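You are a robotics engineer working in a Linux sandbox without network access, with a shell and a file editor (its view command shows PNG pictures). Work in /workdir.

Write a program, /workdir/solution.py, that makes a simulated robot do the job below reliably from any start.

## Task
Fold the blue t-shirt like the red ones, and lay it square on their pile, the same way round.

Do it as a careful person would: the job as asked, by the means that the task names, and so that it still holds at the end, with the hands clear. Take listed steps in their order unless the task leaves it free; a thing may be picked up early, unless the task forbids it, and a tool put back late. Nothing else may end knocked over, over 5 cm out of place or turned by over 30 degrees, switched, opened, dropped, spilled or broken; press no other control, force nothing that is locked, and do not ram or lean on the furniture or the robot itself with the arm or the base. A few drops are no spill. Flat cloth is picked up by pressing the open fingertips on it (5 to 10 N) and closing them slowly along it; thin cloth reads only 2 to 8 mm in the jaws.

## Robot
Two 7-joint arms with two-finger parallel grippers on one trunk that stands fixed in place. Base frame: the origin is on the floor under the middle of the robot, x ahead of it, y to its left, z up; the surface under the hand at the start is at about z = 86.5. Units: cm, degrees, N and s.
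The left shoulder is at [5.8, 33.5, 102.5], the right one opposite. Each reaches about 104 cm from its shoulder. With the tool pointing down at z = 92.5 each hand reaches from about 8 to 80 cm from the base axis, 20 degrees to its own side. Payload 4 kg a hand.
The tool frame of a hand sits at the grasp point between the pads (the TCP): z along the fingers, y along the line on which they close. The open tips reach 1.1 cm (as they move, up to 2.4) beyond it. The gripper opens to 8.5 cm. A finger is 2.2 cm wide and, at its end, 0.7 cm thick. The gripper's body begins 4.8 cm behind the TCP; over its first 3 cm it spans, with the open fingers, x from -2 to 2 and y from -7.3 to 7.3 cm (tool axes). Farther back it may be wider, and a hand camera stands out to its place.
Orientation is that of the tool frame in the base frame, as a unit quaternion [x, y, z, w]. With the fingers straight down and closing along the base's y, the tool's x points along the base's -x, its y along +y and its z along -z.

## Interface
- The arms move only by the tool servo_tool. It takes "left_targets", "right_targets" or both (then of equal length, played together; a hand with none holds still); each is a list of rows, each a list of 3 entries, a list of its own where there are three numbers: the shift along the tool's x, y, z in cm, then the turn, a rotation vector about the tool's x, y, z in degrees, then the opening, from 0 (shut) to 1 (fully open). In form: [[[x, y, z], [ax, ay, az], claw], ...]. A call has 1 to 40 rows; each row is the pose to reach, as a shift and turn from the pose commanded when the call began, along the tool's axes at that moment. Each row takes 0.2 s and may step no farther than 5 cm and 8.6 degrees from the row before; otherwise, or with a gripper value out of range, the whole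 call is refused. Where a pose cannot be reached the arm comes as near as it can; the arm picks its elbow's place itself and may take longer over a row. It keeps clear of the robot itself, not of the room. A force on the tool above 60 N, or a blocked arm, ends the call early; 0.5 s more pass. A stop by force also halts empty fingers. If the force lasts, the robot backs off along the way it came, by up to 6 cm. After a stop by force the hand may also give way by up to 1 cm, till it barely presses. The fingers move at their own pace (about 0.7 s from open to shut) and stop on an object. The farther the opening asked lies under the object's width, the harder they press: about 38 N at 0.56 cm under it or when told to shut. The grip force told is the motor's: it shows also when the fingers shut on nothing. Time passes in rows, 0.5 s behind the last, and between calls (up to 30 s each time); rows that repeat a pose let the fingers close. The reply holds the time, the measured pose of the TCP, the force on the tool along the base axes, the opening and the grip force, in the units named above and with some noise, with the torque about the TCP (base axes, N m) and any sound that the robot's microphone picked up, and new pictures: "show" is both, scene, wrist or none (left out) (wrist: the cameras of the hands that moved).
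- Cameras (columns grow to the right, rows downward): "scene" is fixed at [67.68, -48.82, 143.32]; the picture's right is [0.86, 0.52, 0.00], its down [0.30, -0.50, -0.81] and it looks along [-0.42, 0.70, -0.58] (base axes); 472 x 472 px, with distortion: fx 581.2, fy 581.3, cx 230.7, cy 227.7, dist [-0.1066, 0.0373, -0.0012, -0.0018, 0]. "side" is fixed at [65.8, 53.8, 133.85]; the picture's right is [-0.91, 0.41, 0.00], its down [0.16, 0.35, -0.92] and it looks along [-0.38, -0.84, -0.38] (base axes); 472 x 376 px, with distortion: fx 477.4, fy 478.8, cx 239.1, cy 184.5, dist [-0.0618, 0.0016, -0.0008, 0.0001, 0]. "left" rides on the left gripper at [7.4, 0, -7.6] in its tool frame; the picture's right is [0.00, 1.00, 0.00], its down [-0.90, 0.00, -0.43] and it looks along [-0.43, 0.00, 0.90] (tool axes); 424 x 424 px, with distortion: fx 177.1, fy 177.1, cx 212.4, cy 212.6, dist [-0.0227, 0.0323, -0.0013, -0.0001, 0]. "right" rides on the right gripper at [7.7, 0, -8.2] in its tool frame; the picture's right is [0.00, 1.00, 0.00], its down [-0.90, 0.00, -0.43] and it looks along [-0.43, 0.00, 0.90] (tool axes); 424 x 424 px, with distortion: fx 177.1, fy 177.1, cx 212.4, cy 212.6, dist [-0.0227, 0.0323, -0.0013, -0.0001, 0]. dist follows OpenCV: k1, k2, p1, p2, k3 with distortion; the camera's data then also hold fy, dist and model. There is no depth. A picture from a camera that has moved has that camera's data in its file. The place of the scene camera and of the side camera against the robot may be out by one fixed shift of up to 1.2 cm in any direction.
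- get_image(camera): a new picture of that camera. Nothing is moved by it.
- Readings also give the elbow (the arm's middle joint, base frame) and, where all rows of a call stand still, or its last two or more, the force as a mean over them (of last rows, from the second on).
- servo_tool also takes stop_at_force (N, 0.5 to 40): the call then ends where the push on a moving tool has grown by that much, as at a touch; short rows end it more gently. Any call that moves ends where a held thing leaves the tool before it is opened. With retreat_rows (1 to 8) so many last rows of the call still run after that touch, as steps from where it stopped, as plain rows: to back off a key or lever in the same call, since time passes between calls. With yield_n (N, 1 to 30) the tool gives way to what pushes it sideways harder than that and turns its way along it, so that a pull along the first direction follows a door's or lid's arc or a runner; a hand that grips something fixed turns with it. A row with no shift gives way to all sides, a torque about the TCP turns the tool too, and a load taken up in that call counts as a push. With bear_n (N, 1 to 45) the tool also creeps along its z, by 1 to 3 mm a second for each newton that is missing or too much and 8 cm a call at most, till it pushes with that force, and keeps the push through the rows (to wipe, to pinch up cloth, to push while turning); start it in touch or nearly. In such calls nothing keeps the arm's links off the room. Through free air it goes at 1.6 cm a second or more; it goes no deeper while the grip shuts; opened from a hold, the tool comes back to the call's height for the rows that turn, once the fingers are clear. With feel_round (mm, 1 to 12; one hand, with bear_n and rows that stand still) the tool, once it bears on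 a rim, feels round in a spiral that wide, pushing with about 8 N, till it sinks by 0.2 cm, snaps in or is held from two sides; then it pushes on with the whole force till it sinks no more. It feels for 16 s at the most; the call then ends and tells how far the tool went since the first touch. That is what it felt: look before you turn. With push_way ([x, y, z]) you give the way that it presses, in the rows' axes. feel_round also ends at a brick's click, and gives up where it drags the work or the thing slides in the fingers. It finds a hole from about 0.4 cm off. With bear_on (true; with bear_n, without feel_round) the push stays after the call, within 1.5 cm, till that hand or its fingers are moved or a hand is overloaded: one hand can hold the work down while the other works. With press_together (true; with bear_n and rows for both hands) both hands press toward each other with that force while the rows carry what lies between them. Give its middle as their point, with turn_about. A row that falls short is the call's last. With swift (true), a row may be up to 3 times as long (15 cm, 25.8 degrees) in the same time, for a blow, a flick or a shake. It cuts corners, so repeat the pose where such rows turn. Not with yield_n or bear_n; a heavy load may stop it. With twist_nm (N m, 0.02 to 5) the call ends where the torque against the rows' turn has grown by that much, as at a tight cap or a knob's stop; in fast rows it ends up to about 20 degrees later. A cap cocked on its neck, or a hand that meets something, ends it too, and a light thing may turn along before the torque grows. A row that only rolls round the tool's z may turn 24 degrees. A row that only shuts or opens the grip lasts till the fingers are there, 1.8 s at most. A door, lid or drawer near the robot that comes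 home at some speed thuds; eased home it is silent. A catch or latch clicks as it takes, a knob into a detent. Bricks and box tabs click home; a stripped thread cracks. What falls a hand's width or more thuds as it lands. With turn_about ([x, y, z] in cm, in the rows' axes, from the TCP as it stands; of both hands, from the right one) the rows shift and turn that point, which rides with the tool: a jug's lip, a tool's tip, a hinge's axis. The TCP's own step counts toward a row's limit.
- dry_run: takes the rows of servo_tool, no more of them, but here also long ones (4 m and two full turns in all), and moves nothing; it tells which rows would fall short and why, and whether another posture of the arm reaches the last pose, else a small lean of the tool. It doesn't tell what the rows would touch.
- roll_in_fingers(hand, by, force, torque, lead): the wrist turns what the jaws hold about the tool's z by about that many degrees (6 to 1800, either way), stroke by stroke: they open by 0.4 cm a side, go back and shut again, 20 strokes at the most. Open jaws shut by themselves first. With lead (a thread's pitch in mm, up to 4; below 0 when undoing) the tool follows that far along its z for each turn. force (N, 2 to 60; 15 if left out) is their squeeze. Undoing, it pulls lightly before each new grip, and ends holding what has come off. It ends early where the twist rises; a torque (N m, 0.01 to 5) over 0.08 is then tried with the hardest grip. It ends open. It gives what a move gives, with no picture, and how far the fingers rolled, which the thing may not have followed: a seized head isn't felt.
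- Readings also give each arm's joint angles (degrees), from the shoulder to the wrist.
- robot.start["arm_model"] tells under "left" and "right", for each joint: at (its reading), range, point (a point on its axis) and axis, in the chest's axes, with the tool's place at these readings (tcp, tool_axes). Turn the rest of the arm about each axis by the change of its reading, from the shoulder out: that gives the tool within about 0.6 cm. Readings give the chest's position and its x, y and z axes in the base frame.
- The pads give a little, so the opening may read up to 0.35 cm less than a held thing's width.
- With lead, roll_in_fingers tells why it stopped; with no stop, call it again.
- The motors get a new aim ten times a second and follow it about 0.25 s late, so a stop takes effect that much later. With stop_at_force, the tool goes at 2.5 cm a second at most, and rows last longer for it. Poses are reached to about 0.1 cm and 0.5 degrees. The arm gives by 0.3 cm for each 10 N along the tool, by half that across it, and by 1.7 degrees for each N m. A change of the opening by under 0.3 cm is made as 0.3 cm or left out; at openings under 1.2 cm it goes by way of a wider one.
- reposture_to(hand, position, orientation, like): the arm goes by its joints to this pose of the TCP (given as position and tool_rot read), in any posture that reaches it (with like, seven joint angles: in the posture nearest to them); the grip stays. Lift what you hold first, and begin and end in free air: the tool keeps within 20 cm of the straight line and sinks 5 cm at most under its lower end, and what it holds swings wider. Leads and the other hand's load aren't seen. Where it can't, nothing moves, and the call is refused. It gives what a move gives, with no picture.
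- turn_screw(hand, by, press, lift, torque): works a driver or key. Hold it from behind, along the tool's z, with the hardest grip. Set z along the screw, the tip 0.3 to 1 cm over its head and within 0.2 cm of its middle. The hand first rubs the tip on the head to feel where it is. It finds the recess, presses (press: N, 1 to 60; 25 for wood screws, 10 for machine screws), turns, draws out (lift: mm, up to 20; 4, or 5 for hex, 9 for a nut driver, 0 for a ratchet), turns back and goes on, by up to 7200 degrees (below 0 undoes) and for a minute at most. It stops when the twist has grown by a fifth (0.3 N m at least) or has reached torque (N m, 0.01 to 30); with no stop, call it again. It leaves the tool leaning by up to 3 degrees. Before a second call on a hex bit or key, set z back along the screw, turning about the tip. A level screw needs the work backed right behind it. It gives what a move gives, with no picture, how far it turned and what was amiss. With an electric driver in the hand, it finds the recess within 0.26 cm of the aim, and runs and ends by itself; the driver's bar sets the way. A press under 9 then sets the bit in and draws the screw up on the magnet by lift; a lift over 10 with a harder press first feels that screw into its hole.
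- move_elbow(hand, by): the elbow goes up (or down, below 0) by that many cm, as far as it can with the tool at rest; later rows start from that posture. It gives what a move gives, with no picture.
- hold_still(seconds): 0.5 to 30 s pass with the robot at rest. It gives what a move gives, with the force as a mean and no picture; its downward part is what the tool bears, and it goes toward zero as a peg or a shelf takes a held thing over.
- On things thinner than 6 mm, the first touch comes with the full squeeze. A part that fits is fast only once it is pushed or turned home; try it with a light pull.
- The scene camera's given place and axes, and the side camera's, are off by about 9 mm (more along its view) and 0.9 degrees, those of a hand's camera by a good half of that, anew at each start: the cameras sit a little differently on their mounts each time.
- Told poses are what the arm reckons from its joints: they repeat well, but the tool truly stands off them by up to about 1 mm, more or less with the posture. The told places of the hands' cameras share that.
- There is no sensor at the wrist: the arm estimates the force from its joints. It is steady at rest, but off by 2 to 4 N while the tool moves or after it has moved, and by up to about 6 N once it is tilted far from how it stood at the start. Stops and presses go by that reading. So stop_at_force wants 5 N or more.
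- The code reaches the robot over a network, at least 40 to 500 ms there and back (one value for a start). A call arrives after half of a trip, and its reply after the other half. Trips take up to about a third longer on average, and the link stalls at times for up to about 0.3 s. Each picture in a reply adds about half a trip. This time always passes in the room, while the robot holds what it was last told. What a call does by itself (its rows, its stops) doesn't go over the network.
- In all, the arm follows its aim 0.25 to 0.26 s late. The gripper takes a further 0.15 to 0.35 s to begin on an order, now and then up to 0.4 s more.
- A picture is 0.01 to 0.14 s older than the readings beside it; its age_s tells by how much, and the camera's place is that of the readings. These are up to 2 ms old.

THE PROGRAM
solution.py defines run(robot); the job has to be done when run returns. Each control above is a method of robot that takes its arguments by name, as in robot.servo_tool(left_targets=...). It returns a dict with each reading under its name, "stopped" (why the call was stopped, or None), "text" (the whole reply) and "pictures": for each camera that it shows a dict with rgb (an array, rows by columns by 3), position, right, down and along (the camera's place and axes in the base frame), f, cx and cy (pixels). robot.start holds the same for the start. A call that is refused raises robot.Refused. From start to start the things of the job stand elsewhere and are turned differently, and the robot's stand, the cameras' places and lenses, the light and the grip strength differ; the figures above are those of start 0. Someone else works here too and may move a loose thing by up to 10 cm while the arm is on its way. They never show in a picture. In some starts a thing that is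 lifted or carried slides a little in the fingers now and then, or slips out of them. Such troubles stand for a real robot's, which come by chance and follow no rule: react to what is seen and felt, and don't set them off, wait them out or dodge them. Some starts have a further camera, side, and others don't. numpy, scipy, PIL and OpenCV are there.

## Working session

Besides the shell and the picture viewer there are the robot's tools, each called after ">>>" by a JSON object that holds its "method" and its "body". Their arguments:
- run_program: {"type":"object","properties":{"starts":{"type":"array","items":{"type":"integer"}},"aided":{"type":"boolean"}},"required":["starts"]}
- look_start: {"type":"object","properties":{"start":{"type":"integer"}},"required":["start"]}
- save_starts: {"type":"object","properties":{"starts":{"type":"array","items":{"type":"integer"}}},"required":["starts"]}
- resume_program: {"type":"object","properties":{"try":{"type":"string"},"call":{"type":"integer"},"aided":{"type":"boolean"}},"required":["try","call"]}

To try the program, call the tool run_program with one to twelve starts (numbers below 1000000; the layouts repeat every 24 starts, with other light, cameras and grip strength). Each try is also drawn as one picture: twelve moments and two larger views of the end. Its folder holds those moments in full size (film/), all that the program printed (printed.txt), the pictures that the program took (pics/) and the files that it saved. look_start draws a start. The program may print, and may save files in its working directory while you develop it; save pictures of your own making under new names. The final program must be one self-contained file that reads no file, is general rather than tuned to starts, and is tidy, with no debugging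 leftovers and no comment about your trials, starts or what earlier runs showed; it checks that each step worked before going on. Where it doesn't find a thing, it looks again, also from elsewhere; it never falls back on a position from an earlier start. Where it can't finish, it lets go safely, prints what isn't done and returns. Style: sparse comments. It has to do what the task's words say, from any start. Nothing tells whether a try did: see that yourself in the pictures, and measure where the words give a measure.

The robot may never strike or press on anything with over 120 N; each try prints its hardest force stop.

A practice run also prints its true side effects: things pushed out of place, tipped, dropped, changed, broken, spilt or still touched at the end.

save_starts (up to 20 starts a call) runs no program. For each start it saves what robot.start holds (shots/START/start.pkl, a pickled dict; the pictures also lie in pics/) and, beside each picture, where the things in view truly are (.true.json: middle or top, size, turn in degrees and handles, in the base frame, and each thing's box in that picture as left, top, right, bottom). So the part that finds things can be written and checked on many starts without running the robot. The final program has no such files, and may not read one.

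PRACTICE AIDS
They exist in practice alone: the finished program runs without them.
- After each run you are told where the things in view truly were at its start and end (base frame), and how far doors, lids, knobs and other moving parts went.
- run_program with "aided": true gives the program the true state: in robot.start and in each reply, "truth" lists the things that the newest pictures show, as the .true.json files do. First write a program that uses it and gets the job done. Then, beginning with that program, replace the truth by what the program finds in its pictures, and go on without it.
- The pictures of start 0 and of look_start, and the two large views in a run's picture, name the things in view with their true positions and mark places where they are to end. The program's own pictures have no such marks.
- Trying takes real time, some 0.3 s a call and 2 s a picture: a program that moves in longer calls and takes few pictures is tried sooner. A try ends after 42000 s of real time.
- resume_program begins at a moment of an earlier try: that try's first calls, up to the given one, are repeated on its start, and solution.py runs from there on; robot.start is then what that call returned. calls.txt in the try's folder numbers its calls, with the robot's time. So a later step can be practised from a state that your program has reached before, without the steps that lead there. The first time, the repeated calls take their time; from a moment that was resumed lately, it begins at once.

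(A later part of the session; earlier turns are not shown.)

```bash
cd /workdir; cat final.py
```

```text
"""Spread the blue t-shirt, fold it like the red ones and lay it on their pile."""
import contextlib
import re

import cv2
import numpy as np
from scipy import ndimage as ndi
from scipy.optimize import least_squares, minimize
from scipy.spatial.transform import Rotation

HANDS = ("left", "right")
SIDE = {"left": 1, "right": -1}
SHOULDER = {h: np.array([5.8, 33.5 * SIDE[h], 102.5]) for h in HANDS}
TABLE = 86.5


class GiveUp(Exception):
    """The job can't be finished."""


class Mishap(Exception):
    """A step went wrong; a new look tells how to go on."""


def vec(*a):
    return np.array(a, float)


def at(xy, z):
    return vec(xy[0], xy[1], z)


def norm(v):
    return float(np.linalg.norm(v))


def unit(v):
    return v / max(norm(v), 1e-9)


def wrap(a):
    return (a + 180.0) % 360.0 - 180.0


def heading(v):
    return np.degrees(np.arctan2(v[1], v[0]))


def toward(a):
    return vec(np.cos(np.radians(a)), np.sin(np.radians(a)))


def leftward(v):
    return vec(-v[1], v[0])


# ---------------------------------------------------------------- seeing

CELL = 0.25
GX, GY = np.meshgrid(np.arange(10, 100, CELL), np.arange(-100, 100, CELL), indexing="ij")


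def points(mask):
    return np.stack([GX[mask], GY[mask]], -1)


def sample(field, p):
    index = (p[..., 0] - GX[0, 0]) / CELL, (p[..., 1] - GY[0, 0]) / CELL
    return ndi.map_coordinates(field.astype(np.float32), index, order=1)


def morph(mask, op, radius):
    n = 2 * int(round(radius / CELL)) + 1
    return cv2.morphologyEx(mask.astype(np.uint8), op, cv2.getStructuringElement(cv2.MORPH_ELLIPSE, (n, n))) > 0


def largest(mask):
    label, _ = ndi.label(mask)
    return label == 1 + np.argmax(np.bincount(label.ravel(), minlength=2)[1:])


def area(mask):
    return mask.sum() * CELL ** 2


def outline(mask):
    found, _ = cv2.findContours(mask.astype(np.uint8), cv2.RETR_EXTERNAL, cv2.CHAIN_APPROX_NONE)
    j, i = max(found, key=len)[:, 0].T
    return np.stack([GX[i, j], GY[i, j]], -1)


def camera(pic, fix):
    axes = np.array([pic["right"], pic["down"], pic["along"]]).T
    return pic["position"] + axes @ fix[:3], axes @ Rotation.from_rotvec(fix[3:], degrees=True).as_matrix()


class View:
    """A hand camera's picture laid on a level plane, its colours taken relative to the mat's."""

    def __init__(self, pic, fix, z):
        eye, axes = camera(pic, fix)
        x, y, depth = np.moveaxis((np.stack([GX, GY, np.full_like(GX, z)], -1) - eye) @ axes, -1, 0)
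        x, y = x / np.maximum(depth, 1e-3), y / np.maximum(depth, 1e-3)
        k1, k2, p1, p2, k3 = pic.get("dist", np.zeros(5))
        r2 = np.minimum(x * x + y * y, 9.0)
        gain = 1 + r2 * (k1 + r2 * (k2 + r2 * k3))
        u = pic["cx"] + pic["f"] * (x * gain + 2 * p1 * x * y + p2 * (r2 + 2 * x * x))
        v = pic["cy"] + pic.get("fy", pic["f"]) * (y * gain + p1 * (r2 + 2 * y * y) + 2 * p2 * x * y)
        past_fingers = (y < 0.08) | ((np.abs(x) < 0.22) & (y < 0.55))
        self.seen = (depth > 0) & (u > 1) & (u < pic["rgb"].shape[1] - 2) & (v > 1) & past_fingers
        self.slant = np.hypot(GX - eye[0], GY - eye[1]) / (eye[2] - z)
        self.rgb = cv2.remap(pic["rgb"].astype(np.float32), u.astype(np.float32), v.astype(np.float32), cv2.INTER_LINEAR) + 3
        r, g, b = np.moveaxis(cv2.GaussianBlur(self.rgb, (0, 0), 1.5), -1, 0)
        warm = (r - b) / (r + b)
        grey = self.seen & (self.slant < 1.0) & (g > 45) & (warm > -0.06) & (warm < 0.24)
        r, g, b = np.moveaxis(self.rgb / np.median(self.rgb[grey if grey.sum() > 200 else self.seen], 0), -1, 0)
        self.blue = (b - r) / (b + r + 0.04)
        self.red = (r - 2 * g + b) / (r + g + b + 0.06) * (r > b)
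        self.light = g

    def speckle(self):
        g = np.log(self.rgb.sum(-1))
        g = cv2.GaussianBlur(g, (0, 0), 0.7) - cv2.GaussianBlur(g, (0, 0), 3)
        mat = self.seen & (np.abs(self.blue) < 0.1) & (self.slant < 1.3) & (self.light > 0.4)
        return np.clip(g, -0.06, 0.06), morph(mat, cv2.MORPH_ERODE, 1.0)


def match_speckle(a, b, half=20, search=16):
    """Rows of x, y in the first view and x, y of the same patch of mat in the second."""
    rows, wide = [], half + search
    both = ndi.minimum_filter(a[1] & b[1], 2 * half + 1)
    both[:wide] = both[-wide:] = both[:, :wide] = both[:, -wide:] = False
    for i, j in np.argwhere(both[::half, ::half]) * half:
        c = cv2.matchTemplate(b[0][i - wide:i + wide + 1, j - wide:j + wide + 1],
                              a[0][i - half:i + half + 1, j - half:j + half + 1], cv2.TM_CCOEFF_NORMED)
        k, l = np.unravel_index(c.argmax(), c.shape)
        if 0 < min(k, l) and max(k, l) < 2 * search and c.max() > c.mean() + 4.5 * c.std():
            peak = [n - search + 0.5 * (s[0] - s[2]) / (s[0] - 2 * s[1] + s[2] - 1e-9)
                    for n, s in ((k, c[k - 1:k + 2, l]), (l, c[k, l - 1:l + 2]))]
            rows.append((GX[i, j], GY[i, j], GX[i, j] + CELL * peak[0], GY[i, j] + CELL * peak[1]))
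    return np.array(rows)


class Eyes:
    """Learns how the hand cameras sit on their mounts by making their views of the mat agree."""

    def __init__(self):
        self.fix = np.zeros(12)
        self.shots, self.links = [], []

    def learn(self, pics):
        if len(self.shots) >= 16:
            return
        for h, pic in pics.items():
            shot = (h, pic, View(pic, np.zeros(6), TABLE).speckle())
            for other in self.shots:
                rows = match_speckle(shot[2], other[2])
                if len(rows):
                    self.links.append((shot, other, rows))
            self.shots.append(shot)
        if self.links:
            for loss, scale in (("soft_l1", 0.3), ("cauchy", 0.1)):
                self.fix = least_squares(self.mismatch, self.fix, loss=loss, f_scale=scale).x

    def mismatch(self, fix):
        def place(shot, xy):
            told_eye, told_axes = camera(shot[1], np.zeros(6))
            eye, axes = camera(shot[1], fix[:6] if shot[0] == "left" else fix[6:])
            ray = (np.c_[xy, np.full(len(xy), TABLE)] - told_eye) @ told_axes @ axes.T
            return eye[:2] + ray[:, :2] * (TABLE - eye[2]) / ray[:, 2:]
        errors = [(place(a, rows[:, :2]) - place(b, rows[:, 2:])).ravel() for a, b, rows in self.links]
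        return np.concatenate(errors + [0.1 * fix])

    def views(self, shots, z):
        return [View(pic, self.fix[:6] if h == "left" else self.fix[6:], z) for h, pic in shots]


def merged(views, name):
    weight = np.array([v.seen / (0.3 + v.slant ** 2) ** 4 for v in views])
    field = sum(w * getattr(v, name) for w, v in zip(weight, views)) / np.maximum(weight.sum(0), 1e-12)
    return field.astype(np.float32)


def find_mat(views, inside):
    """Near, far, right and left edge of the mat round a point on it; nan where one isn't seen."""
    seen = np.any([v.seen for v in views], 0)
    blue = merged(views, "blue")
    bare = morph(seen & (blue < 0.12) & (merged(views, "red") < 0.1), cv2.MORPH_ERODE, 0.5)
    edges = []
    for axis, grid in enumerate((GX, GY)):
        band = np.abs(GY - inside[1]) < 30 if axis == 0 else (GX > edges[0] + 2) & (GX < edges[1] - 2)
        line = grid[:, 0] if axis == 0 else grid[0]
        for sign in (-1, 1):
            inner, outer = np.roll(blue, 3 * sign, axis), np.roll(blue, -3 * sign, axis)
            valid = band & np.roll(bare, 3 * sign, axis) & np.roll(seen, -3 * sign, axis)
            step = np.where(valid & (inner > -0.25) & (outer < -0.15), np.clip(inner - outer, 0, 0.3), 0)
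            count = valid.sum(1 - axis)
            score = step.sum(1 - axis) / np.maximum(count, 1) * (count * CELL > 12) * (sign * (line - inside[axis]) > 0)
            strong, n = ndi.label(score > 0.08)
            first = strong == (1 if sign > 0 else n)
            edges.append(np.average(line[first], weights=score[first] ** 2) if n else np.nan)
    return np.array(edges)


class Cloth:
    """The blue shirt, or the red pile, as seen from above."""

    def __init__(self, views, dye="blue", within=True):
        blue, self.light = merged(views, "blue"), merged(views, "light")
        dyed = morph((blue > 0.19 if dye == "blue" else merged(views, "red") > 0.06) & within, cv2.MORPH_OPEN, 0.3)
        if dye == "blue":
            # Between the white stripes the blue is thin and shows pale.
            dyed |= morph(largest(dyed), cv2.MORPH_DILATE, 10.0) & (cv2.GaussianBlur(blue, (0, 0), 0.7) > 0.13) & within
        body = largest(morph(dyed, cv2.MORPH_CLOSE, 1.8))
        beside = morph(body, cv2.MORPH_DILATE, 2.0)
        around = morph(body, cv2.MORPH_DILATE, 5.0) & ~beside & (np.abs(blue) < 0.1) & (self.light > 0)
        bright = self.light > 1.17 * (np.percentile(self.light[around], 80) if around.any() else 1.0)
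        white = morph(beside & ~dyed & bright & (blue > -0.1) & within, cv2.MORPH_OPEN, 0.3)
        self.mask = ndi.binary_fill_holes(largest(body | morph(body & dyed | white, cv2.MORPH_CLOSE, 0.8) & beside))
        self.stripes = morph(morph(self.mask, cv2.MORPH_ERODE, 0.5) & ~dyed & (blue < 0.12), cv2.MORPH_OPEN, 0.3)
        self.print = morph(morph(self.stripes, cv2.MORPH_CLOSE, 1.5), cv2.MORPH_OPEN, 1.0)
        self.found = area(self.mask) > 100
        if self.found:
            self.points, self.edge = points(self.mask), outline(self.mask)
            self.centre = self.points.mean(0)

    def around(self, p, radius):
        return np.linalg.norm(self.points - p, axis=1) < radius

    def farthest(self, direction, among=None):
        p = self.edge if among is None or not among.any() else self.edge[among]
        reach = p @ direction
        return p[reach > reach.max() - 0.4].mean(0)

    def corner(self, guess, outward, radius=4.5):
        gap = np.linalg.norm(self.edge - guess, axis=1)
        return self.farthest(outward, gap < max(radius, gap.min() + 2))

    def inward(self, p, radius=4.5):
        near = self.points[self.around(p, radius)]
        return unit((near.mean(0) if len(near) else self.centre) - p)

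    def free_corner(self, shunned=()):
        """The square, smooth, outlying corner of a crumpled garment: a cuff's or the hem's."""
        shade = np.log(self.light[self.mask] + 1e-3)
        core = morph(self.mask, cv2.MORPH_ERODE, 0.5)[self.mask]

        def flaw(p):
            fill = self.around(p, 3.0).sum() * CELL ** 2 / (9 * np.pi)
            patch = shade[core & self.around(p, 3.5)]
            rough = patch.std() if len(patch) > 9 else 1.0
            outlying = min(norm(p - self.centre), 11.0)
            return abs(fill - 0.28) + 0.7 * rough - 0.02 * outlying + any(norm(p - q) < 4 for q in shunned)
        return min(self.edge, key=flaw)


class Box:
    """The rectangle that a folded garment fills; up is its direction nearest to the robot's x."""

    def __init__(self, cloth):
        chords = (np.roll(cloth.edge, 30, 0) - cloth.edge) @ [1, 1j]
        self.up = toward(np.angle((chords ** 4).sum(), deg=True) / 4)
        self.left = leftward(self.up)
        axes = np.array([self.up, self.left])
        local = cloth.points @ axes.T
        ends = np.quantile(local[:, 0], [0.001, 0.999])
        edge = cloth.edge @ axes.T
        sides = np.quantile(edge[np.abs(edge[:, 0] - ends.mean()) < 0.38 * np.ptp(ends), 1], [0.25, 0.75])
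        self.size = vec(np.ptp(ends), np.ptp(sides)) + CELL
        self.centre = vec(ends.mean(), sides.mean()) @ axes
        self.fill = area(cloth.mask) / self.size.prod()
        out = np.abs(edge[:, 1] - sides.mean()) - np.ptp(sides) / 2
        self.overhang = out.max()
        self.bulge = np.sign(edge[out.argmax(), 1] - sides.mean()) * self.left, cloth.edge[out.argmax()]

    def place(self, along, across):
        return self.centre + along * self.up + across * self.left

    def covers(self, p, margin=0.0):
        return bool(np.all(np.abs(np.array([self.up, self.left]) @ (p[:2] - self.centre)) < self.size / 2 + margin))

    def follow(self, views, hidden):
        """Moves the box of the red pile to where red shows beside what hides it."""
        shown = np.any([v.seen for v in views], 0) & ~hidden
        score = np.where(merged(views, "red") > 0.06, 1, -1) * shown * CELL ** 2
        spots = np.stack(np.meshgrid(*[np.arange(-64, 65) * CELL] * 2, indexing="ij"), -1)
        shape = np.all(np.abs(spots @ np.array([self.up, self.left]).T) < self.size / 2 - 0.5, -1)
        score = cv2.filter2D(score, -1, shape.astype(float)) - 6 * np.hypot(GX - self.centre[0], GY - self.centre[1])
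        self.centre = points(score == score.max())[0]


# ---------------------------------------------------------------- the shirt's pattern

# Half of the flat shirt as (along from the hem, across from the middle), and the print on its front.
HEM, ARMPIT, CUFF, SEAM, NECK = vec(0, 16), vec(25.4, 16), vec(32.3, 24.8), vec(39.3, 14), vec(43.3, 5.2)
TORSO = [HEM, ARMPIT, SEAM, NECK, vec(42, 0)]
SLEEVE = [ARMPIT, vec(24.4, 20), CUFF, SEAM]
PRINT = [vec(11.5, 12.3), vec(27, 12.3)]
MIDDLE = vec(22, 0)
PATCH = np.stack(np.meshgrid(np.arange(-40, 40, 0.5), np.arange(-40, 40, 0.5), indexing="ij"), -1).astype(np.float32)


def sided(p, side):
    return p * vec(1, side)


def drawn(*halves):
    image = np.zeros((640, 640), np.uint8)
    for half in halves:
        ring = np.array(half + [sided(p, -1) for p in half[::-1]])
        cv2.fillPoly(image, [np.round((ring - MIDDLE + 40.2) * 8).astype(np.int32)[:, ::-1]], 255)
    return cv2.resize(image.astype(np.float32) / 255, (160, 160), interpolation=cv2.INTER_AREA)


PATTERN = np.dstack([drawn(TORSO), drawn(TORSO, SLEEVE), drawn(PRINT)])


class Pose:
    """Where the pattern lies: its hem's middle, the way to the collar and the way to its left as seen from above."""

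    def __init__(self, origin, up, left=None):
        self.origin, self.up = origin, up
        self.left = leftward(up) if left is None else left

    def world(self, p):
        return self.origin + p[0] * self.up + p[1] * self.left

    def local(self, p):
        return (p - self.origin) @ np.array([self.up, self.left]).T

    def mirrored(self, point, normal):
        flip = np.eye(2) - 2 * np.outer(normal, normal)
        return Pose(point + flip @ (self.origin - point), flip @ self.up, flip @ self.left)

    def render(self, centre):
        start = (self.local(centre - 40) - MIDDLE + 40) * 2
        warp = vec((self.left[1], self.left[0], start[1]), (self.up[1], self.up[0], start[0]))
        return cv2.warpAffine(PATTERN, warp, (160, 160), flags=cv2.INTER_LINEAR | cv2.WARP_INVERSE_MAP)


def misfit(model, mask):
    """Cells where the torso is missing or cloth lies outside the pattern; sleeves curl, so they count less."""
    return np.maximum(mask - model[..., 1], 0) + (1 - mask) * (0.7 * model[..., 0] + 0.3 * model[..., 1])


def polish(cost, guesses, steps):
    tries = [minimize(cost, g, method="Nelder-Mead",
                      options={"initial_simplex": np.vstack([g, g + np.diag(steps)]), "xatol": 0.1, "fatol": 0.3})
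             for g in guesses]
< truncated lines 351-833 >
... for h in HANDS}
        rig.carry(paths, turn=-skew)
        rig.release({h: vec(2.5 * way, 2.5 * SIDE[h]) for h in HANDS})

    def fold_over(self, starts, ends, layers, lift, tilt):
        """Turns a flap over along an arc, the fingers tipping with it."""
        rig, paths, leans = self.rig, {}, {}
        angles = np.linspace(0, np.pi, 8)[1:]
        for h in starts:
            a, b = starts[h], ends[h]
            first, rise = yaw_and_lean(rig.axes(h))[1], 0.5 + 0.36 * norm(b - a)
            paths[h] = [at(a + u * (b - a), TABLE + layers + rise * v + lift * u)
                        for u, v in zip((1 - np.cos(angles)) / 2, np.sin(angles))]
            leans[h] = [first + u * tilt * unit(a - b) for u in angles / np.pi]
        rig.carry(paths, leans=leans, step=3.5)
        rig.back_off(starts)

    def let_go(self):
        """Sets down whatever is held, over the mat, and frees the hands."""
        rig = self.rig
        held = [h for h in HANDS if rig.holds(h)]
        with contextlib.suppress(Mishap):
            if held and max(rig.tip(h)[2] for h in held) > TABLE + 8:
                shift = at(self.middle - np.mean([rig.tip(h)[:2] for h in held], 0), 0)
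                idle = {} if len(held) == 2 else self.aside(held[0], [self.middle, rig.tip(held[0])])
                if idle:
                    rig.move({h: [rig.cleared(h), pose] for h, pose in idle.items()})
                rig.carry({h: [at(rig.tip(h) + shift, max(rig.tip(h)[2], TABLE + 12)),
                               at(rig.tip(h) + shift + at(6 * AHEAD, 0), TABLE + 6)] for h in held})
        for h in HANDS:
            with contextlib.suppress(Mishap):
                if rig.claw[h] < BITE:
                    rig.move({h: [(rig.tip(h), rig.axes(h), BITE)] * 4})
        rig.retire()

    @contextlib.contextmanager
    def trying(self):
        try:
            yield
        except Mishap as why:
            self.note(str(why))
            self.let_go()

    # ---- spreading

    def spread(self):
        """Works the shirt until it lies open and face down, its collar toward the robot; returns its pose."""
        last, rounds, shunned = None, 0, []
        while self.rig.state["t"] < TIME_LIMIT:
            cloth = self.look()
            flat = Flat(cloth)
            pose = flat.pose
            self.note(f"area {area(cloth.mask):.0f}, hem error {flat.hem_error:.0f}, top error {flat.top_error:.0f}, "
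                      f"face {'up' if flat.face_up else 'down'}, collar at {heading(pose.up):.0f} degrees")
            smooth = flat.hem_error < 36 + 7 * min(rounds, 2) and flat.top_error < 75 + 20 * min(rounds, 2)
            if smooth and not flat.face_up and pose.up[0] < -0.96 and self.near + 38 < pose.origin[0] < self.far + 1:
                return pose, cloth
            hold = self.choose_hold(cloth, flat, last) if rounds < 3 else None
            with self.trying():
                if hold:
                    self.note(f"laying it out by its {hold[0]}")
                    rounds += hold[0] == "shoulders"
                    self.stretch_out(*hold[1:])
                    last = hold[0]
                else:
                    self.note("hanging it from a corner")
                    corner = cloth.farthest(-LEFT) if last == "corner" and not shunned else cloth.free_corner(shunned)
                    if flat.hem_open:
                        side = -np.sign(pose.left[1])
                        corner = cloth.corner(pose.world(sided(CUFF, side)), side * pose.left, 8)
                    inward = unit(cloth.inward(corner) + unit(cloth.centre - corner))
                    shunned.append(corner)
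                    self.drag_out(corner + 3.0 * inward, inward)
                    last, rounds, shunned = "corner", 0, []
        raise GiveUp("the blue t-shirt would not lie open")

    @staticmethod
    def choose_hold(cloth, flat, last):
        """The two-handed hang that opens the shirt further, if there is one: its name and stretch_out's arguments.

        A hang smooths the end that hangs free, so hem and shoulders take turns."""
        pose = flat.pose
        if flat.hem_open:
            if pose.up[0] * (1 if flat.face_up else -1) < 0.6:
                return None
            if last == "hem" and flat.top_error < 260:
                edge = pose.local(cloth.edge)
                outs = [unit(pose.up + 0.4 * s * pose.left) for s in (1, -1)]
                spots = [cloth.farthest(pose.up, np.abs(edge[:, 1] - 13.3 * s) < 0.5) for s in (1, -1)]
                hold = "shoulders", [(p - 1.5 * out, out) for p, out in zip(spots, outs)], 26.0, 36.0, -1
            else:
                outs = [unit(s * pose.left - pose.up) for s in (1, -1)]
                spots = [cloth.corner(pose.world(sided(HEM, s)), out) for s, out in zip((1, -1), outs)]
                hold = "hem", [(p - 2.0 * out, out) for p, out in zip(spots, outs)], 27.5, 40.0, 1, 0.28
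        elif last == "corner" and np.ptp(cloth.edge[:, 1]) > 38:
            lead = cloth.farthest(LEFT)
            along = unit(lead - cloth.edge[np.linalg.norm(cloth.edge - lead, axis=1).argmax()])
            tail = cloth.farthest(0.9 * leftward(along) - along, (lead - cloth.edge) @ along > np.ptp(cloth.edge @ along) - 7.5)
            a, b = lead + 2.0 * cloth.inward(lead), tail + 1.6 * cloth.inward(tail, 3.0)
            hold = "ends", [(a, along), (b, tail - b)], min(norm(a - b) + 2, 47.5), 28.0, -1
        elif last != "sleeves" and area(cloth.mask) > 710 and (doubled := Doubled(cloth)).error < 165:
            tips = [cloth.corner(tip, out, 6) for tip, out in doubled.cuffs]
            hold = "sleeves", [(tip + 2.0 * cloth.inward(tip), -cloth.inward(tip)) for tip in tips], 41.5, 32.0, -1
        else:
            return None
        (a, _), (b, _) = hold[1]
        return hold if abs(unit(a - b)[1]) > 0.57 and norm(a - b) > 16 else None

    # ---- folding

    def fold_in(self, pose, point, line):
        """Folds the cloth at a point of the pattern over the lengthwise line at that distance from the middle."""
        a = pose.world(point)
        b = pose.world(vec(point[0], 2 * np.sign(point[1]) * line - point[1]))
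        h = self.pinch_one(self.surface(a), heading(pose.left), [at(b, TABLE + 2)], TUNE["tilt"] * unit(a - b))
        self.fold_over({h: a}, {h: b}, 0.0, TUNE["lift"], TUNE["tilt"])

    def fold_sides(self, pose, cloth, hem_out, wide):
        local, half = pose.local(cloth.edge), self.pile.size[1] / 2
        for side in (-1, 1):
            mine = side * local[:, 1] > 0
            if hem_out.any():
                if (hem_out & mine).any():
                    corner = pose.local(cloth.farthest(side * pose.left - pose.up, hem_out & mine))
                    self.fold_in(pose, corner + vec(1.8, -0.8 * side), half - TUNE["inset"])
            elif (wide & mine).any():
                tip = cloth.farthest(side * pose.left + 0.15 * pose.up, wide & mine)
                point = pose.local(tip + 1.4 * cloth.inward(tip))
                self.fold_in(pose, point, half + 0.5 if abs(point[1]) > half + 4 else half - 1.0)

    def fold_hem(self, pose, cloth):
        local = pose.local(cloth.points)
        hem, top = np.quantile(local[np.abs(local[:, 1]) < 7, 0], 0.01) - 0.4, local[:, 0].max()
        edges = np.quantile(local[local[:, 0] < hem + 6, 1], [0.02, 0.98])
        reach = max((edges[1] - edges[0]) / 2 - 1.6, 7.3)
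        grip, fold = hem + 1.5, top - self.pile.size[0]
        if TUNE["hands"] == 1:
            a, b = pose.world(vec(grip, edges.mean())), pose.world(vec(2 * fold - grip - TUNE["slack"], 0))
            h = self.pinch_one(self.surface(a, 0.25), heading(pose.left), [at(b, TABLE + 3)], -TUNE["hem_tilt"] * pose.up)
            return self.fold_over({h: a}, {h: b}, 0.15, 3.0, TUNE["hem_tilt"])
        starts = {h: pose.world(vec(grip, edges.mean() - SIDE[h] * reach)) for h in HANDS}
        ends = {h: pose.world(vec(2 * fold - grip - 7.0, -SIDE[h] * reach)) for h in HANDS}
        self.rig.pinch({h: (self.surface(starts[h], 0.15), heading(pose.left)) for h in HANDS})
        self.fold_over(starts, ends, 0.15, 3.0, TUNE["hem_tilt"])

    def is_parcel(self, box):
        return np.abs(box.size - self.pile.size).max() < 3.5 and box.fill > 0.78

    def fold(self, pose, cloth):
        """Folds the sides in and the hem up to the collar; returns the parcel's box."""
        half = self.pile.size[1] / 2
        for attempt in range(8):
            local = pose.local(cloth.edge)
            self.note(f"from {local.min(0).round(1)} to {local.max(0).round(1)}")
            if np.ptp(local[:, 0]) < 39:
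                if self.is_parcel(Box(cloth)):
                    return Box(cloth)
                break
            hem_out = (local[:, 0] < 8) & (np.abs(local[:, 1]) > half + 2.8)
            wide = np.abs(local[:, 1]) > half + (2.0 if attempt < 4 else 2.6)
            with self.trying():
                if wide.any():
                    self.fold_sides(pose, cloth, hem_out, wide)
                else:
                    self.fold_hem(pose, cloth)
            cloth = self.look(1.0 if wide.any() else 2.0)
        raise Mishap("the folds did not come out")

    # ---- stacking

    def lay_on_pile(self, parcel):
        """Hangs the parcel from its fold and lays it over backward, collar first, which turns its front up."""
        rig, pile = self.rig, self.pile
        length, reach = parcel.size[0], max(parcel.size[1] / 2 - 2.0, 7.0)
        starts = {h: parcel.place(length / 2 - 1.6, SIDE[h] * reach) for h in HANDS}
        line = np.array([(length - 1, length + 0.5), (length - 3, length - 4), (length / 2, length / 2 - 0.5), (3, 4), (0, 2)])
        for short in np.arange(0, 10, 0.5):
            along = line[:, 0] * (1 - min(short, 2.5) / length) - max(short - 2.5, 0) - length / 2 + 2.8
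            across = np.clip(short - 3.5, 0, 1.0) + TUNE["miss"][1]
            along += TUNE["miss"][0]
            lays = {h: [at(pile.place(x, across + SIDE[h] * reach), self.pile_top + z) for x, z in zip(along, line[:, 1])]
                    for h in HANDS}
            if all(rig.reaches(h, lays[h][0], -90.0) for h in HANDS):
                break
        self.note(f"short {short}")
        rig.pinch({h: (self.surface(starts[h], 0.4), heading(parcel.up)) for h in HANDS},
                  bound={h: lays[h][-1] for h in HANDS}, claw=0.55)
        first = {h: yaw_and_lean(rig.axes(h))[1] for h in HANDS}
        top = lays["left"][0][2]
        lifts = {h: [at(starts[h] - parcel.up, TABLE + 7), at(starts[h] - 7 * parcel.up, TABLE + 17),
                     at(starts[h] - 11 * parcel.up, top)] for h in HANDS}
        between = {h: [lifts[h][-1] + u * (lays[h][0] - lifts[h][-1]) for u in (0.35, 0.7, 1, 1, 1, 1)] for h in HANDS}
        rig.carry({h: lifts[h] + between[h] for h in HANDS}, wrap(heading(pile.up) - heading(parcel.up)),
                  {h: [first[h]] * 9 for h in HANDS}, step=3.5)
        rig.carry({h: lays[h][1:] for h in HANDS},
                  leans={h: [first[h] + t * pile.up for t in (0, 10, 20, 25)] for h in HANDS}, step=2.5)
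        rig.release({h: -2.0 * pile.up for h in HANDS})

    def stack(self, parcel):
        for _ in range(3):
            self.find_pile()
            with self.trying():
                return self.lay_on_pile(parcel)
            before, parcel = parcel, Box(self.look(2.0))
            if not self.is_parcel(parcel) or norm(parcel.centre - before.centre) > 12:
                break
        raise Mishap("the folded shirt did not get to the pile")

    def tuck(self, outward, place, by):
        """Pushes in what sticks out at a place on the shirt's edge, the fingertips just above the pile's top."""
        rig, z = self.rig, self.pile_top + 1.0
        start, end = at(place + 3.0 * outward, z), at(place + (1.1 - by) * outward, z)
        rig.untwist()
        axes = rig.grip("right", end, heading(outward) + 90)[2]
        way = [start + 9 * UP, start + 2 * UP] + [start + u * (end - start) for u in (0, 0.3, 0.5, 0.7, 0.85, 1, 1, 1, 0)]
        rig.move({"right": [rig.cleared("right")] + [(p, axes, 0.35) for p in way + [start + 9 * UP]]})

    def tug(self, box, shift):
        """Draws the whole shirt over the pile by the edge that has to lead."""
        way = max((box.up, -box.up, box.left, -box.left), key=lambda v: v @ shift)
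        inset = 6.0 if way @ box.up > 0.5 else 2.0
        point = self.surface(box.centre + (box.size[int(abs(way @ box.up) < 0.5)] / 2 - inset) * way, 0.45)
        self.rig.pinch({"right": (point, heading(way))}, claw=0.55)
        self.rig.carry({"right": [point + at(u * shift, z) for u, z in ((0, 0.5), (0.3, 1), (0.6, 1), (1, 1), (1, 0.7))]})
        self.rig.back_off(["right"], 0.55)

    def square_up(self):
        pile = self.pile
        for attempt in range(6):
            shots = self.look_down_on(pile.centre)
            cloth = Cloth(self.eyes.views(shots, self.pile_top + 2.0), within=self.on_table())
            if not cloth.found:
                break
            box = Box(cloth)
            pile.follow(self.eyes.views(shots, self.pile_top), cloth.mask)
            off = np.array([pile.up, pile.left]) @ (box.centre - pile.centre)
            gap = (np.abs(off) + np.abs(box.size - pile.size) / 2).max()
            self.note(f"on the pile {pile.centre.round(1)}: size {box.size.round(1)} for {pile.size.round(1)}, off by {off.round(1)}, "
                      f"turned {heading(box.up) - heading(pile.up):.0f}, overhang {box.overhang:.1f}, fill {box.fill:.2f}, "
                      f"top {self.height_of(shots, cloth):.1f}")
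            if not self.is_parcel(box) or norm(off) > 12:
                break
            with self.trying():
                if attempt < 5 and gap > 2.0 and np.abs(off).max() > 1.0:
                    self.tug(box, pile.centre - box.centre)
                elif attempt < 4 and box.overhang > 1.0:
                    self.tuck(*box.bulge, box.overhang + 0.5)
                elif gap < 2.5 and box.overhang < 1.6:
                    return
        raise Mishap("it does not lie square on the pile")

    def do(self):
        self.survey()
        self.note(f"mat {self.near:.1f} to {self.far:.1f}, left {self.left_edge:.1f}; pile {self.pile.centre.round(1)} "
                  f"size {self.pile.size.round(1)} top {self.pile_top:.1f} at {heading(self.pile.up):.1f}")
        while self.rig.state["t"] < TIME_LIMIT:
            with self.trying():
                parcel = self.fold(*self.spread())
                self.note(f"parcel {parcel.size.round(1)} at {heading(parcel.up):.0f}, overhang {parcel.overhang:.1f}")
                self.stack(parcel)
                return self.square_up()
        raise GiveUp("time ran out")


def run(robot):
    job = Job(robot)
    try:
        job.do()
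    except (GiveUp, Mishap, robot.Refused) as why:
        job.let_go()
        print(f"Not done: the blue t-shirt is not folded on the pile; {why}.")
```

```bash
cd /workdir; python3 dev/fin.py tmp/f18.png runs/018_start3 runs/018_start7 runs/018_start5 runs/018_start12 2>&1 | tail -5; cat dev/fin.py
```

```text
                            ~~~~^^^^^
  File "/workdir/dev/see.py", line 9, in eyes
    st=[l for l in open(f'/workdir/runs/{run}/solution.py') if l.startswith('STATE = ')]
                   ~~~~^^^^^^^^^^^^^^^^^^^^^^^^^^^^^^^^^^^^
FileNotFoundError: [Errno 2] No such file or directory: '/workdir/runs/runs/018_start3/solution.py'
"""python3 dev/fin.py out.png run ...: the last two looks at the pile, from above, and raw"""
import sys;sys.path[:0]=['/workdir/dev']
from see import *
ims=[]
for arg in sys.argv[2:]:
    run,*r=arg.split(':');E=eyes(run);L=[l for l in rec.looks(run) if not r or l[0]<=int(r[0])]
    last=L[-1];red=[t for l in L for t in l[3] or [] if 'red t' in t['name'] and t['centre'][2]>89]
    c=np.array(red[-1]['centre'][:2]) if red else last[2][-1][1]['position'][:2]-[7.4,0]
    sh=[L[-2][2][-1],last[2][-1]];K=blue(last[3])
    im=crop(E.views(sh,92.2),c,17,15,3,K,arg[4:]);n,m=im.shape[:2]
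    cv2.rectangle(im,(int(m/2-9.45*12),int(n/2-11.45*12)),(int(m/2+9.45*12),int(n/2+11.45*12)),(0,0,255),1)
    b=[t for t in last[3] or [] if 'blue' in t['name']]
    if b: print(arg,'K',(K-np.r_[c,90.7]).round(1).tolist(),'corners',(np.array(b[0]['corners'])[:,:2]-c).round(1).tolist(),'top',round(b[0]['top_z']-90.7,1),'mean',round(b[0]['centre'][2]-90.7,1),b[0]['lies_open'])
    raw=cv2.resize(sh[0][1]['rgb'][20:260,92:332,::-1],(m,m),interpolation=cv2.INTER_CUBIC)
    ims.append(np.vstack([im,raw]))
cv2.imwrite(sys.argv[1],np.vstack(sheet(ims,min(5,len(ims)))))
```

```bash
cd /workdir; sed -n 345,600p final.py
```

```text
def polish(cost, guesses, steps):
    tries = [minimize(cost, g, method="Nelder-Mead",
                      options={"initial_simplex": np.vstack([g, g + np.diag(steps)]), "xatol": 0.1, "fatol": 0.3})
             for g in guesses]
    return min(tries, key=lambda t: t.fun).x


class Flat:
    """The shirt taken as lying open, at least at its hem. Errors are areas in cm2."""

    def __init__(self, cloth):
        centre, spot = cloth.centre, PATCH + cloth.centre
        mask, printed = sample(cloth.mask, spot), sample(cloth.print, spot)
        self.face_up = area(cloth.print) > 70

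        def pose(x):
            return Pose(centre + x[:2] - MIDDLE[0] * toward(x[2]), toward(x[2]))

        def errors(x):
            p = pose(x)
            model = p.render(centre)
            stray = printed - self.face_up * model[..., 2]
            wrong = misfit(model, mask) + np.maximum(0.5 * stray, -0.2 * stray)
            low = spot @ p.up < p.origin @ p.up + 21
            return wrong[low].sum() / 4, wrong[~low].sum() / 4

        def cost(x):
            low, high = errors(x)
            return low + 0.4 * high

        guesses = sorted((np.r_[shift * toward(a), a] for a in range(0, 360, 10) for shift in (0, 4)), key=cost)
        best = polish(cost, guesses[:6], [2, 2, 6])
        self.pose = pose(best)
        self.hem_error, self.top_error = errors(best)
        self.hem_open = self.hem_error < 85 and self.top_error < 520


class Doubled:
    """The shirt taken as folded once along a long side of its outline."""

    def __init__(self, cloth):
        centre = cloth.centre
        mask = sample(cloth.mask, PATCH + centre)

        def poses(x):
            pose = Pose(centre + x[:2] - MIDDLE[0] * toward(x[2]), toward(x[2]))
            return pose, pose.mirrored(centre + x[4] * toward(x[3]), toward(x[3]))

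        def model(x):
            kept = np.clip((x[4] - PATCH @ toward(x[3]).astype(np.float32)) * 2 + 0.5, 0, 1)[..., None]
            return np.maximum(*[p.render(centre) for p in poses(x)]) * kept

        def cost(x):
            return misfit(model(x), mask).sum() / 4

        guesses = []
        for a, offset in self.long_sides(cloth.edge - centre):
            normal, along = toward(a), leftward(toward(a))
            for turn in range(0, 360, 10):
                for depth in (0, 4, 8):
                    x = np.r_[(offset - depth) * normal, turn, a, offset]
                    shape = model(x)[..., 1]
                    x[:2] -= along * (shape * (PATCH @ along)).sum() / shape.sum()
                    guesses.append(x)
        best = polish(cost, sorted(guesses, key=cost)[:6], [2, 2, 6, 4, 1.5])
        self.error = cost(best)
        self.cuffs = []
        for side in (1, -1):
            pose = min(poses(best), key=lambda p: p.world(sided(CUFF, side)) @ toward(best[3]))
            tip = pose.world(sided(CUFF, side))
            self.cuffs.append((tip, unit(tip - pose.world(sided(vec(30, 12), side)))))

    @staticmethod
    def long_sides(edge):
        hull = cv2.approxPolyDP(cv2.convexHull(edge.astype(np.float32)), 2.5, True)[:, 0]
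        sides = sorted(zip(hull, np.roll(hull, 1, 0)), key=lambda s: -norm(s[0] - s[1]))[:2]
        for a, b in sides:
            normal = unit(leftward(b - a))
            normal *= np.sign(a @ normal)
            for turn in (-6, 0, 6):
                yield heading(normal) + turn, a @ normal - 2.0


# ---------------------------------------------------------------- the arms

TIP = 2.45
UPPER_ARM, FOREARM, WRIST = 42.1, 31.4, 31.0
# Balls that cover a hand (camera, gripper, wrist): x, y, z in the tool frame, and radius.
BULK = np.array([[10, 4, -9.5, 1.2], [10, -4, -9.5, 1.2], [0, 4, -8, 3.2], [0, -4, -8, 3.2],
                 [0, 0, -16, 4.7], [0, 0, -WRIST, 6]])
LEANS = np.stack(np.meshgrid(*[np.arange(-110, 111, 2.5)] * 2), -1).reshape(-1, 2)
UPRIGHT = vec(0, 0)
UP = vec(0, 0, 1)
BITE = 0.45


def tool_axes(yaw, lean):
    """The camera at heading yaw, the fingers tipped from straight down by lean, a level vector in degrees."""
    lean = np.asarray(lean, float)
    tipped = Rotation.from_rotvec(np.stack([lean[..., 1], -lean[..., 0], 0 * lean[..., 0]], -1), degrees=True)
    turned = Rotation.from_rotvec(np.multiply.outer(yaw, UP), degrees=True)
    return (tipped * turned).as_matrix() @ np.diag([1.0, -1.0, -1.0])


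def yaw_and_lean(axes):
    lean = unit(axes[:2, 2]) * np.degrees(np.arccos(np.clip(-axes[2, 2], -1, 1)))
    return -heading(axes[:, 0] @ tool_axes(0.0, lean)), lean


def high_elbow(arm):
    """The highest place of the elbow, given the wrist's; both from the shoulder."""
    d = np.linalg.norm(arm, axis=-1, keepdims=True)
    along = np.minimum((UPPER_ARM ** 2 - FOREARM ** 2 + d * d) / (2 * d), UPPER_ARM)
    up = UP - arm * arm[..., 2:] / d ** 2
    return arm * along / d + up / np.linalg.norm(up, axis=-1, keepdims=True) * np.sqrt(UPPER_ARM ** 2 - along ** 2)


class Rig:
    """Moves the hands. A pose is (place of the shut fingertips, tool axes, opening)."""

    def __init__(self, robot):
        self.robot, self.state = robot, dict(robot.start)
        self.claw = dict.fromkeys(HANDS, 1.0)
        self.yaw = dict.fromkeys(HANDS, 0.0)
        self.wall, self.flank = 75.0, 41.0

    def call(self, name, **args):
        reply = getattr(self.robot, name)(**args)
        self.state.update(reply)
        return reply

    def axes(self, h):
        return Rotation.from_quat(self.state[h + "_tool_rot"]).as_matrix()

    def tip(self, h):
        return self.state[h + "_position"] + TIP * self.axes(h)[:, 2]

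    def holds(self, h):
        return self.claw[h] == 0 and self.state[h + "_opening"] > 0.1

    def strain(self, h, tip, axes, other=None):
        """How far, in cm, poses go past the arm's reach or into the wall, the table or the other hand's half."""
        balls = tip + np.einsum("nij,kj->nki", axes, BULK[:, :3] - TIP * UP)
        arm = balls[:, -1] - SHOULDER[h]
        span = np.linalg.norm(arm, axis=1)
        forearm = arm - high_elbow(arm)
        bend = np.arccos(np.clip((forearm * axes[:, :, 2]).sum(1) / np.linalg.norm(forearm, axis=1), -1, 1))
        excess = [span - 71.5, 35 - span, (np.degrees(bend) - 110) / 2, 19 - balls[:, -1, 0],
                  5 * (balls[..., 0] + BULK[:, 3] - self.wall).max(1),
                  5 * (TABLE + 1.5 + BULK[:, 3] - balls[..., 2]).max(1)]
        if other is not None:
            excess.append(((balls - (tip + other) / 2)[..., :2] @ unit((other - tip)[:2]) + BULK[:, 3]).max(1))
        return np.maximum(excess, 0).sum(0)

    def lean_for(self, h, tip, yaw, lean=UPRIGHT, other=None):
        leans = np.vstack([lean, LEANS])
        cost = 100 * self.strain(h, tip, tool_axes(yaw, leans), other) + np.linalg.norm(leans - lean, axis=1)
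        return leans[cost.argmin()]

    def reaches(self, h, tip, yaw):
        """Whether the arm gets there at its full stretch."""
        return self.strain(h, tip, tool_axes(yaw, LEANS)).min() < 1.2

    def pose(self, h, tip, yaw, claw, lean=UPRIGHT, other=None):
        return tip, tool_axes(yaw, self.lean_for(h, tip, yaw, lean, other)), claw

    def grip(self, h, tip, closing, other=None, bound=None):
        """Cost, yaw and axes of the best pose that has both fingertips level and closes near the given heading.

        If the hand is bound for a far place, it already leans and turns as it will have to there."""
        swing, tilt = (g.ravel() for g in np.meshgrid(np.arange(-130, 131, 5.0), np.arange(-40, 56, 2.5)))
        yaw = heading(tip - SHOULDER[h]) + swing
        leans = (tilt * toward(yaw)).T
        axes = tool_axes(yaw, leans)
        off = (yaw - closing) % 180 - 90
        cost = 20 * self.strain(h, tip, axes, other) + (off / 20) ** 2 + (swing / 90) ** 2
        if bound is not None:
            leans -= self.lean_for(h, bound, -90.0)
            cost += ((yaw - heading(bound - SHOULDER[h])) / 75) ** 4 + (off / 10) ** 2
        cost += (leans ** 2).sum(1) / 25 ** 2
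        best = cost.argmin()
        return cost[best], yaw[best], axes[best]

    def mind_elbow(self, rows):
        """Raises the left elbow if it has swung out toward the flank; returns how many rows may run before the next check."""
        top = SHOULDER["left"] + high_elbow(self.tip("left") - (TIP + WRIST) * self.axes("left")[:, 2] - SHOULDER["left"])
        y = self.state["left_elbow"][1]
        if y - top[1] > max(self.flank - y, 3.0):
            with contextlib.suppress(self.robot.Refused):
                self.call("move_elbow", hand="left", by=15.0)
        steps = [max(norm(b[0] - a[0]) / 4.7, norm(b[1] - a[1]) / 0.2) for a, b in zip(rows, rows[1:])]
        return 1 + int(np.searchsorted(np.cumsum(steps), max((self.flank - self.state["left_elbow"][1]) / 1.6, 4.5)))

    def play(self, rows, show="none", **options):
        """Sends rows of poses; a move that ends early goes on only if nothing was hit or lost."""
        held = [h for h in rows if self.holds(h)]
        count, done = len(next(iter(rows.values()))), 0
        while done < count:
            batch, targets = min(40, self.mind_elbow(rows["left"][done:]) if "left" in rows else count - done), {}
            for h in rows:
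                start, axes = vec(*self.state[h + "_position"]), self.axes(h)
                targets[h + "_targets"] = [
                    [((tip - TIP * a[:, 2] - start) @ axes).tolist(),
                     Rotation.from_matrix(axes.T @ a).as_rotvec(degrees=True).tolist(), float(claw)]
                    for tip, a, claw in rows[h][done:done + batch]]
            try:
                reply = self.call("servo_tool", show=show if done + batch == count else "none", **targets, **options)
            except self.robot.Refused as why:
                raise Mishap(f"a move was refused: {why}")
            row = re.search(r"(?:stopped in|arm can:) row (\d+)", f"{reply['stopped']} {reply['text']}")
            done += min(int(row.group(1)), batch) if row else batch
            for h in rows:
                self.claw[h] = rows[h][done - 1][2]
            if reply["stopped"]:
                if "left the tool" not in reply["stopped"] or not all(self.holds(h) or self.claw[h] for h in held):
                    raise Mishap(reply["stopped"])
            elif row and any(norm(self.tip(h) - rows[h][done - 1][0]) > 2.0 for h in rows):
                raise Mishap("an arm fell short of where it was sent")
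            if row and done < count:
                return self.move({h: rows[h][done:] for h in rows}, show=show, **options)
        return reply

    def move(self, ways, step=4.7, **options):
        """Takes the hands, in step with each other, through lists of poses."""
        last = {h: (self.tip(h), self.axes(h)) for h in ways}
        rows = {h: [] for h in ways}
        for k in range(max(map(len, ways.values()))):
            legs = {}
            for h, way in ways.items():
                (tip, axes, claw), (old_tip, old_axes) = way[min(k, len(way) - 1)], last[h]
                legs[h] = tip - old_tip, Rotation.from_matrix(old_axes.T @ axes).as_rotvec(), claw
            count = int(max(max((norm(d) + TIP * norm(turn)) / step, np.degrees(norm(turn)) / 8.2)
                            for d, turn, _ in legs.values())) + 1
            for h, (d, turn, claw) in legs.items():
                tip, axes = last[h]
                rows[h] += [(tip + u * d, axes @ Rotation.from_rotvec(u * turn).as_matrix(), claw)
                            for u in np.arange(1, count + 1) / count]
                last[h] = rows[h][-1][:2]
        return self.play(rows, **options)

    def shifted(self, h, shift, claw):
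        yaw, lean = yaw_and_lean(self.axes(h))
        return self.pose(h, self.tip(h) + shift, yaw, claw, lean)

    def cleared(self, h):
        """The hand's pose, raised if need be to pass over what lies on the table."""
        short = TABLE + 10 - self.tip(h)[2]
        return self.shifted(h, (short + 1) * UP, self.claw[h]) if short > 0 else (self.tip(h), self.axes(h), self.claw[h])

    def reposture(self, h, tip, axes):
        """Goes to a pose with the elbow straight above the line from shoulder to wrist."""
        out = heading(tip - (TIP + WRIST) * axes[:, 2] - SHOULDER[h])
        self.call("reposture_to", hand=h, position=(tip - TIP * axes[:, 2]).tolist(),
                  orientation=Rotation.from_matrix(axes).as_quat().tolist(), like=[-SIDE[h] * out, 10, 0, 75, 0, 95, 0])
```

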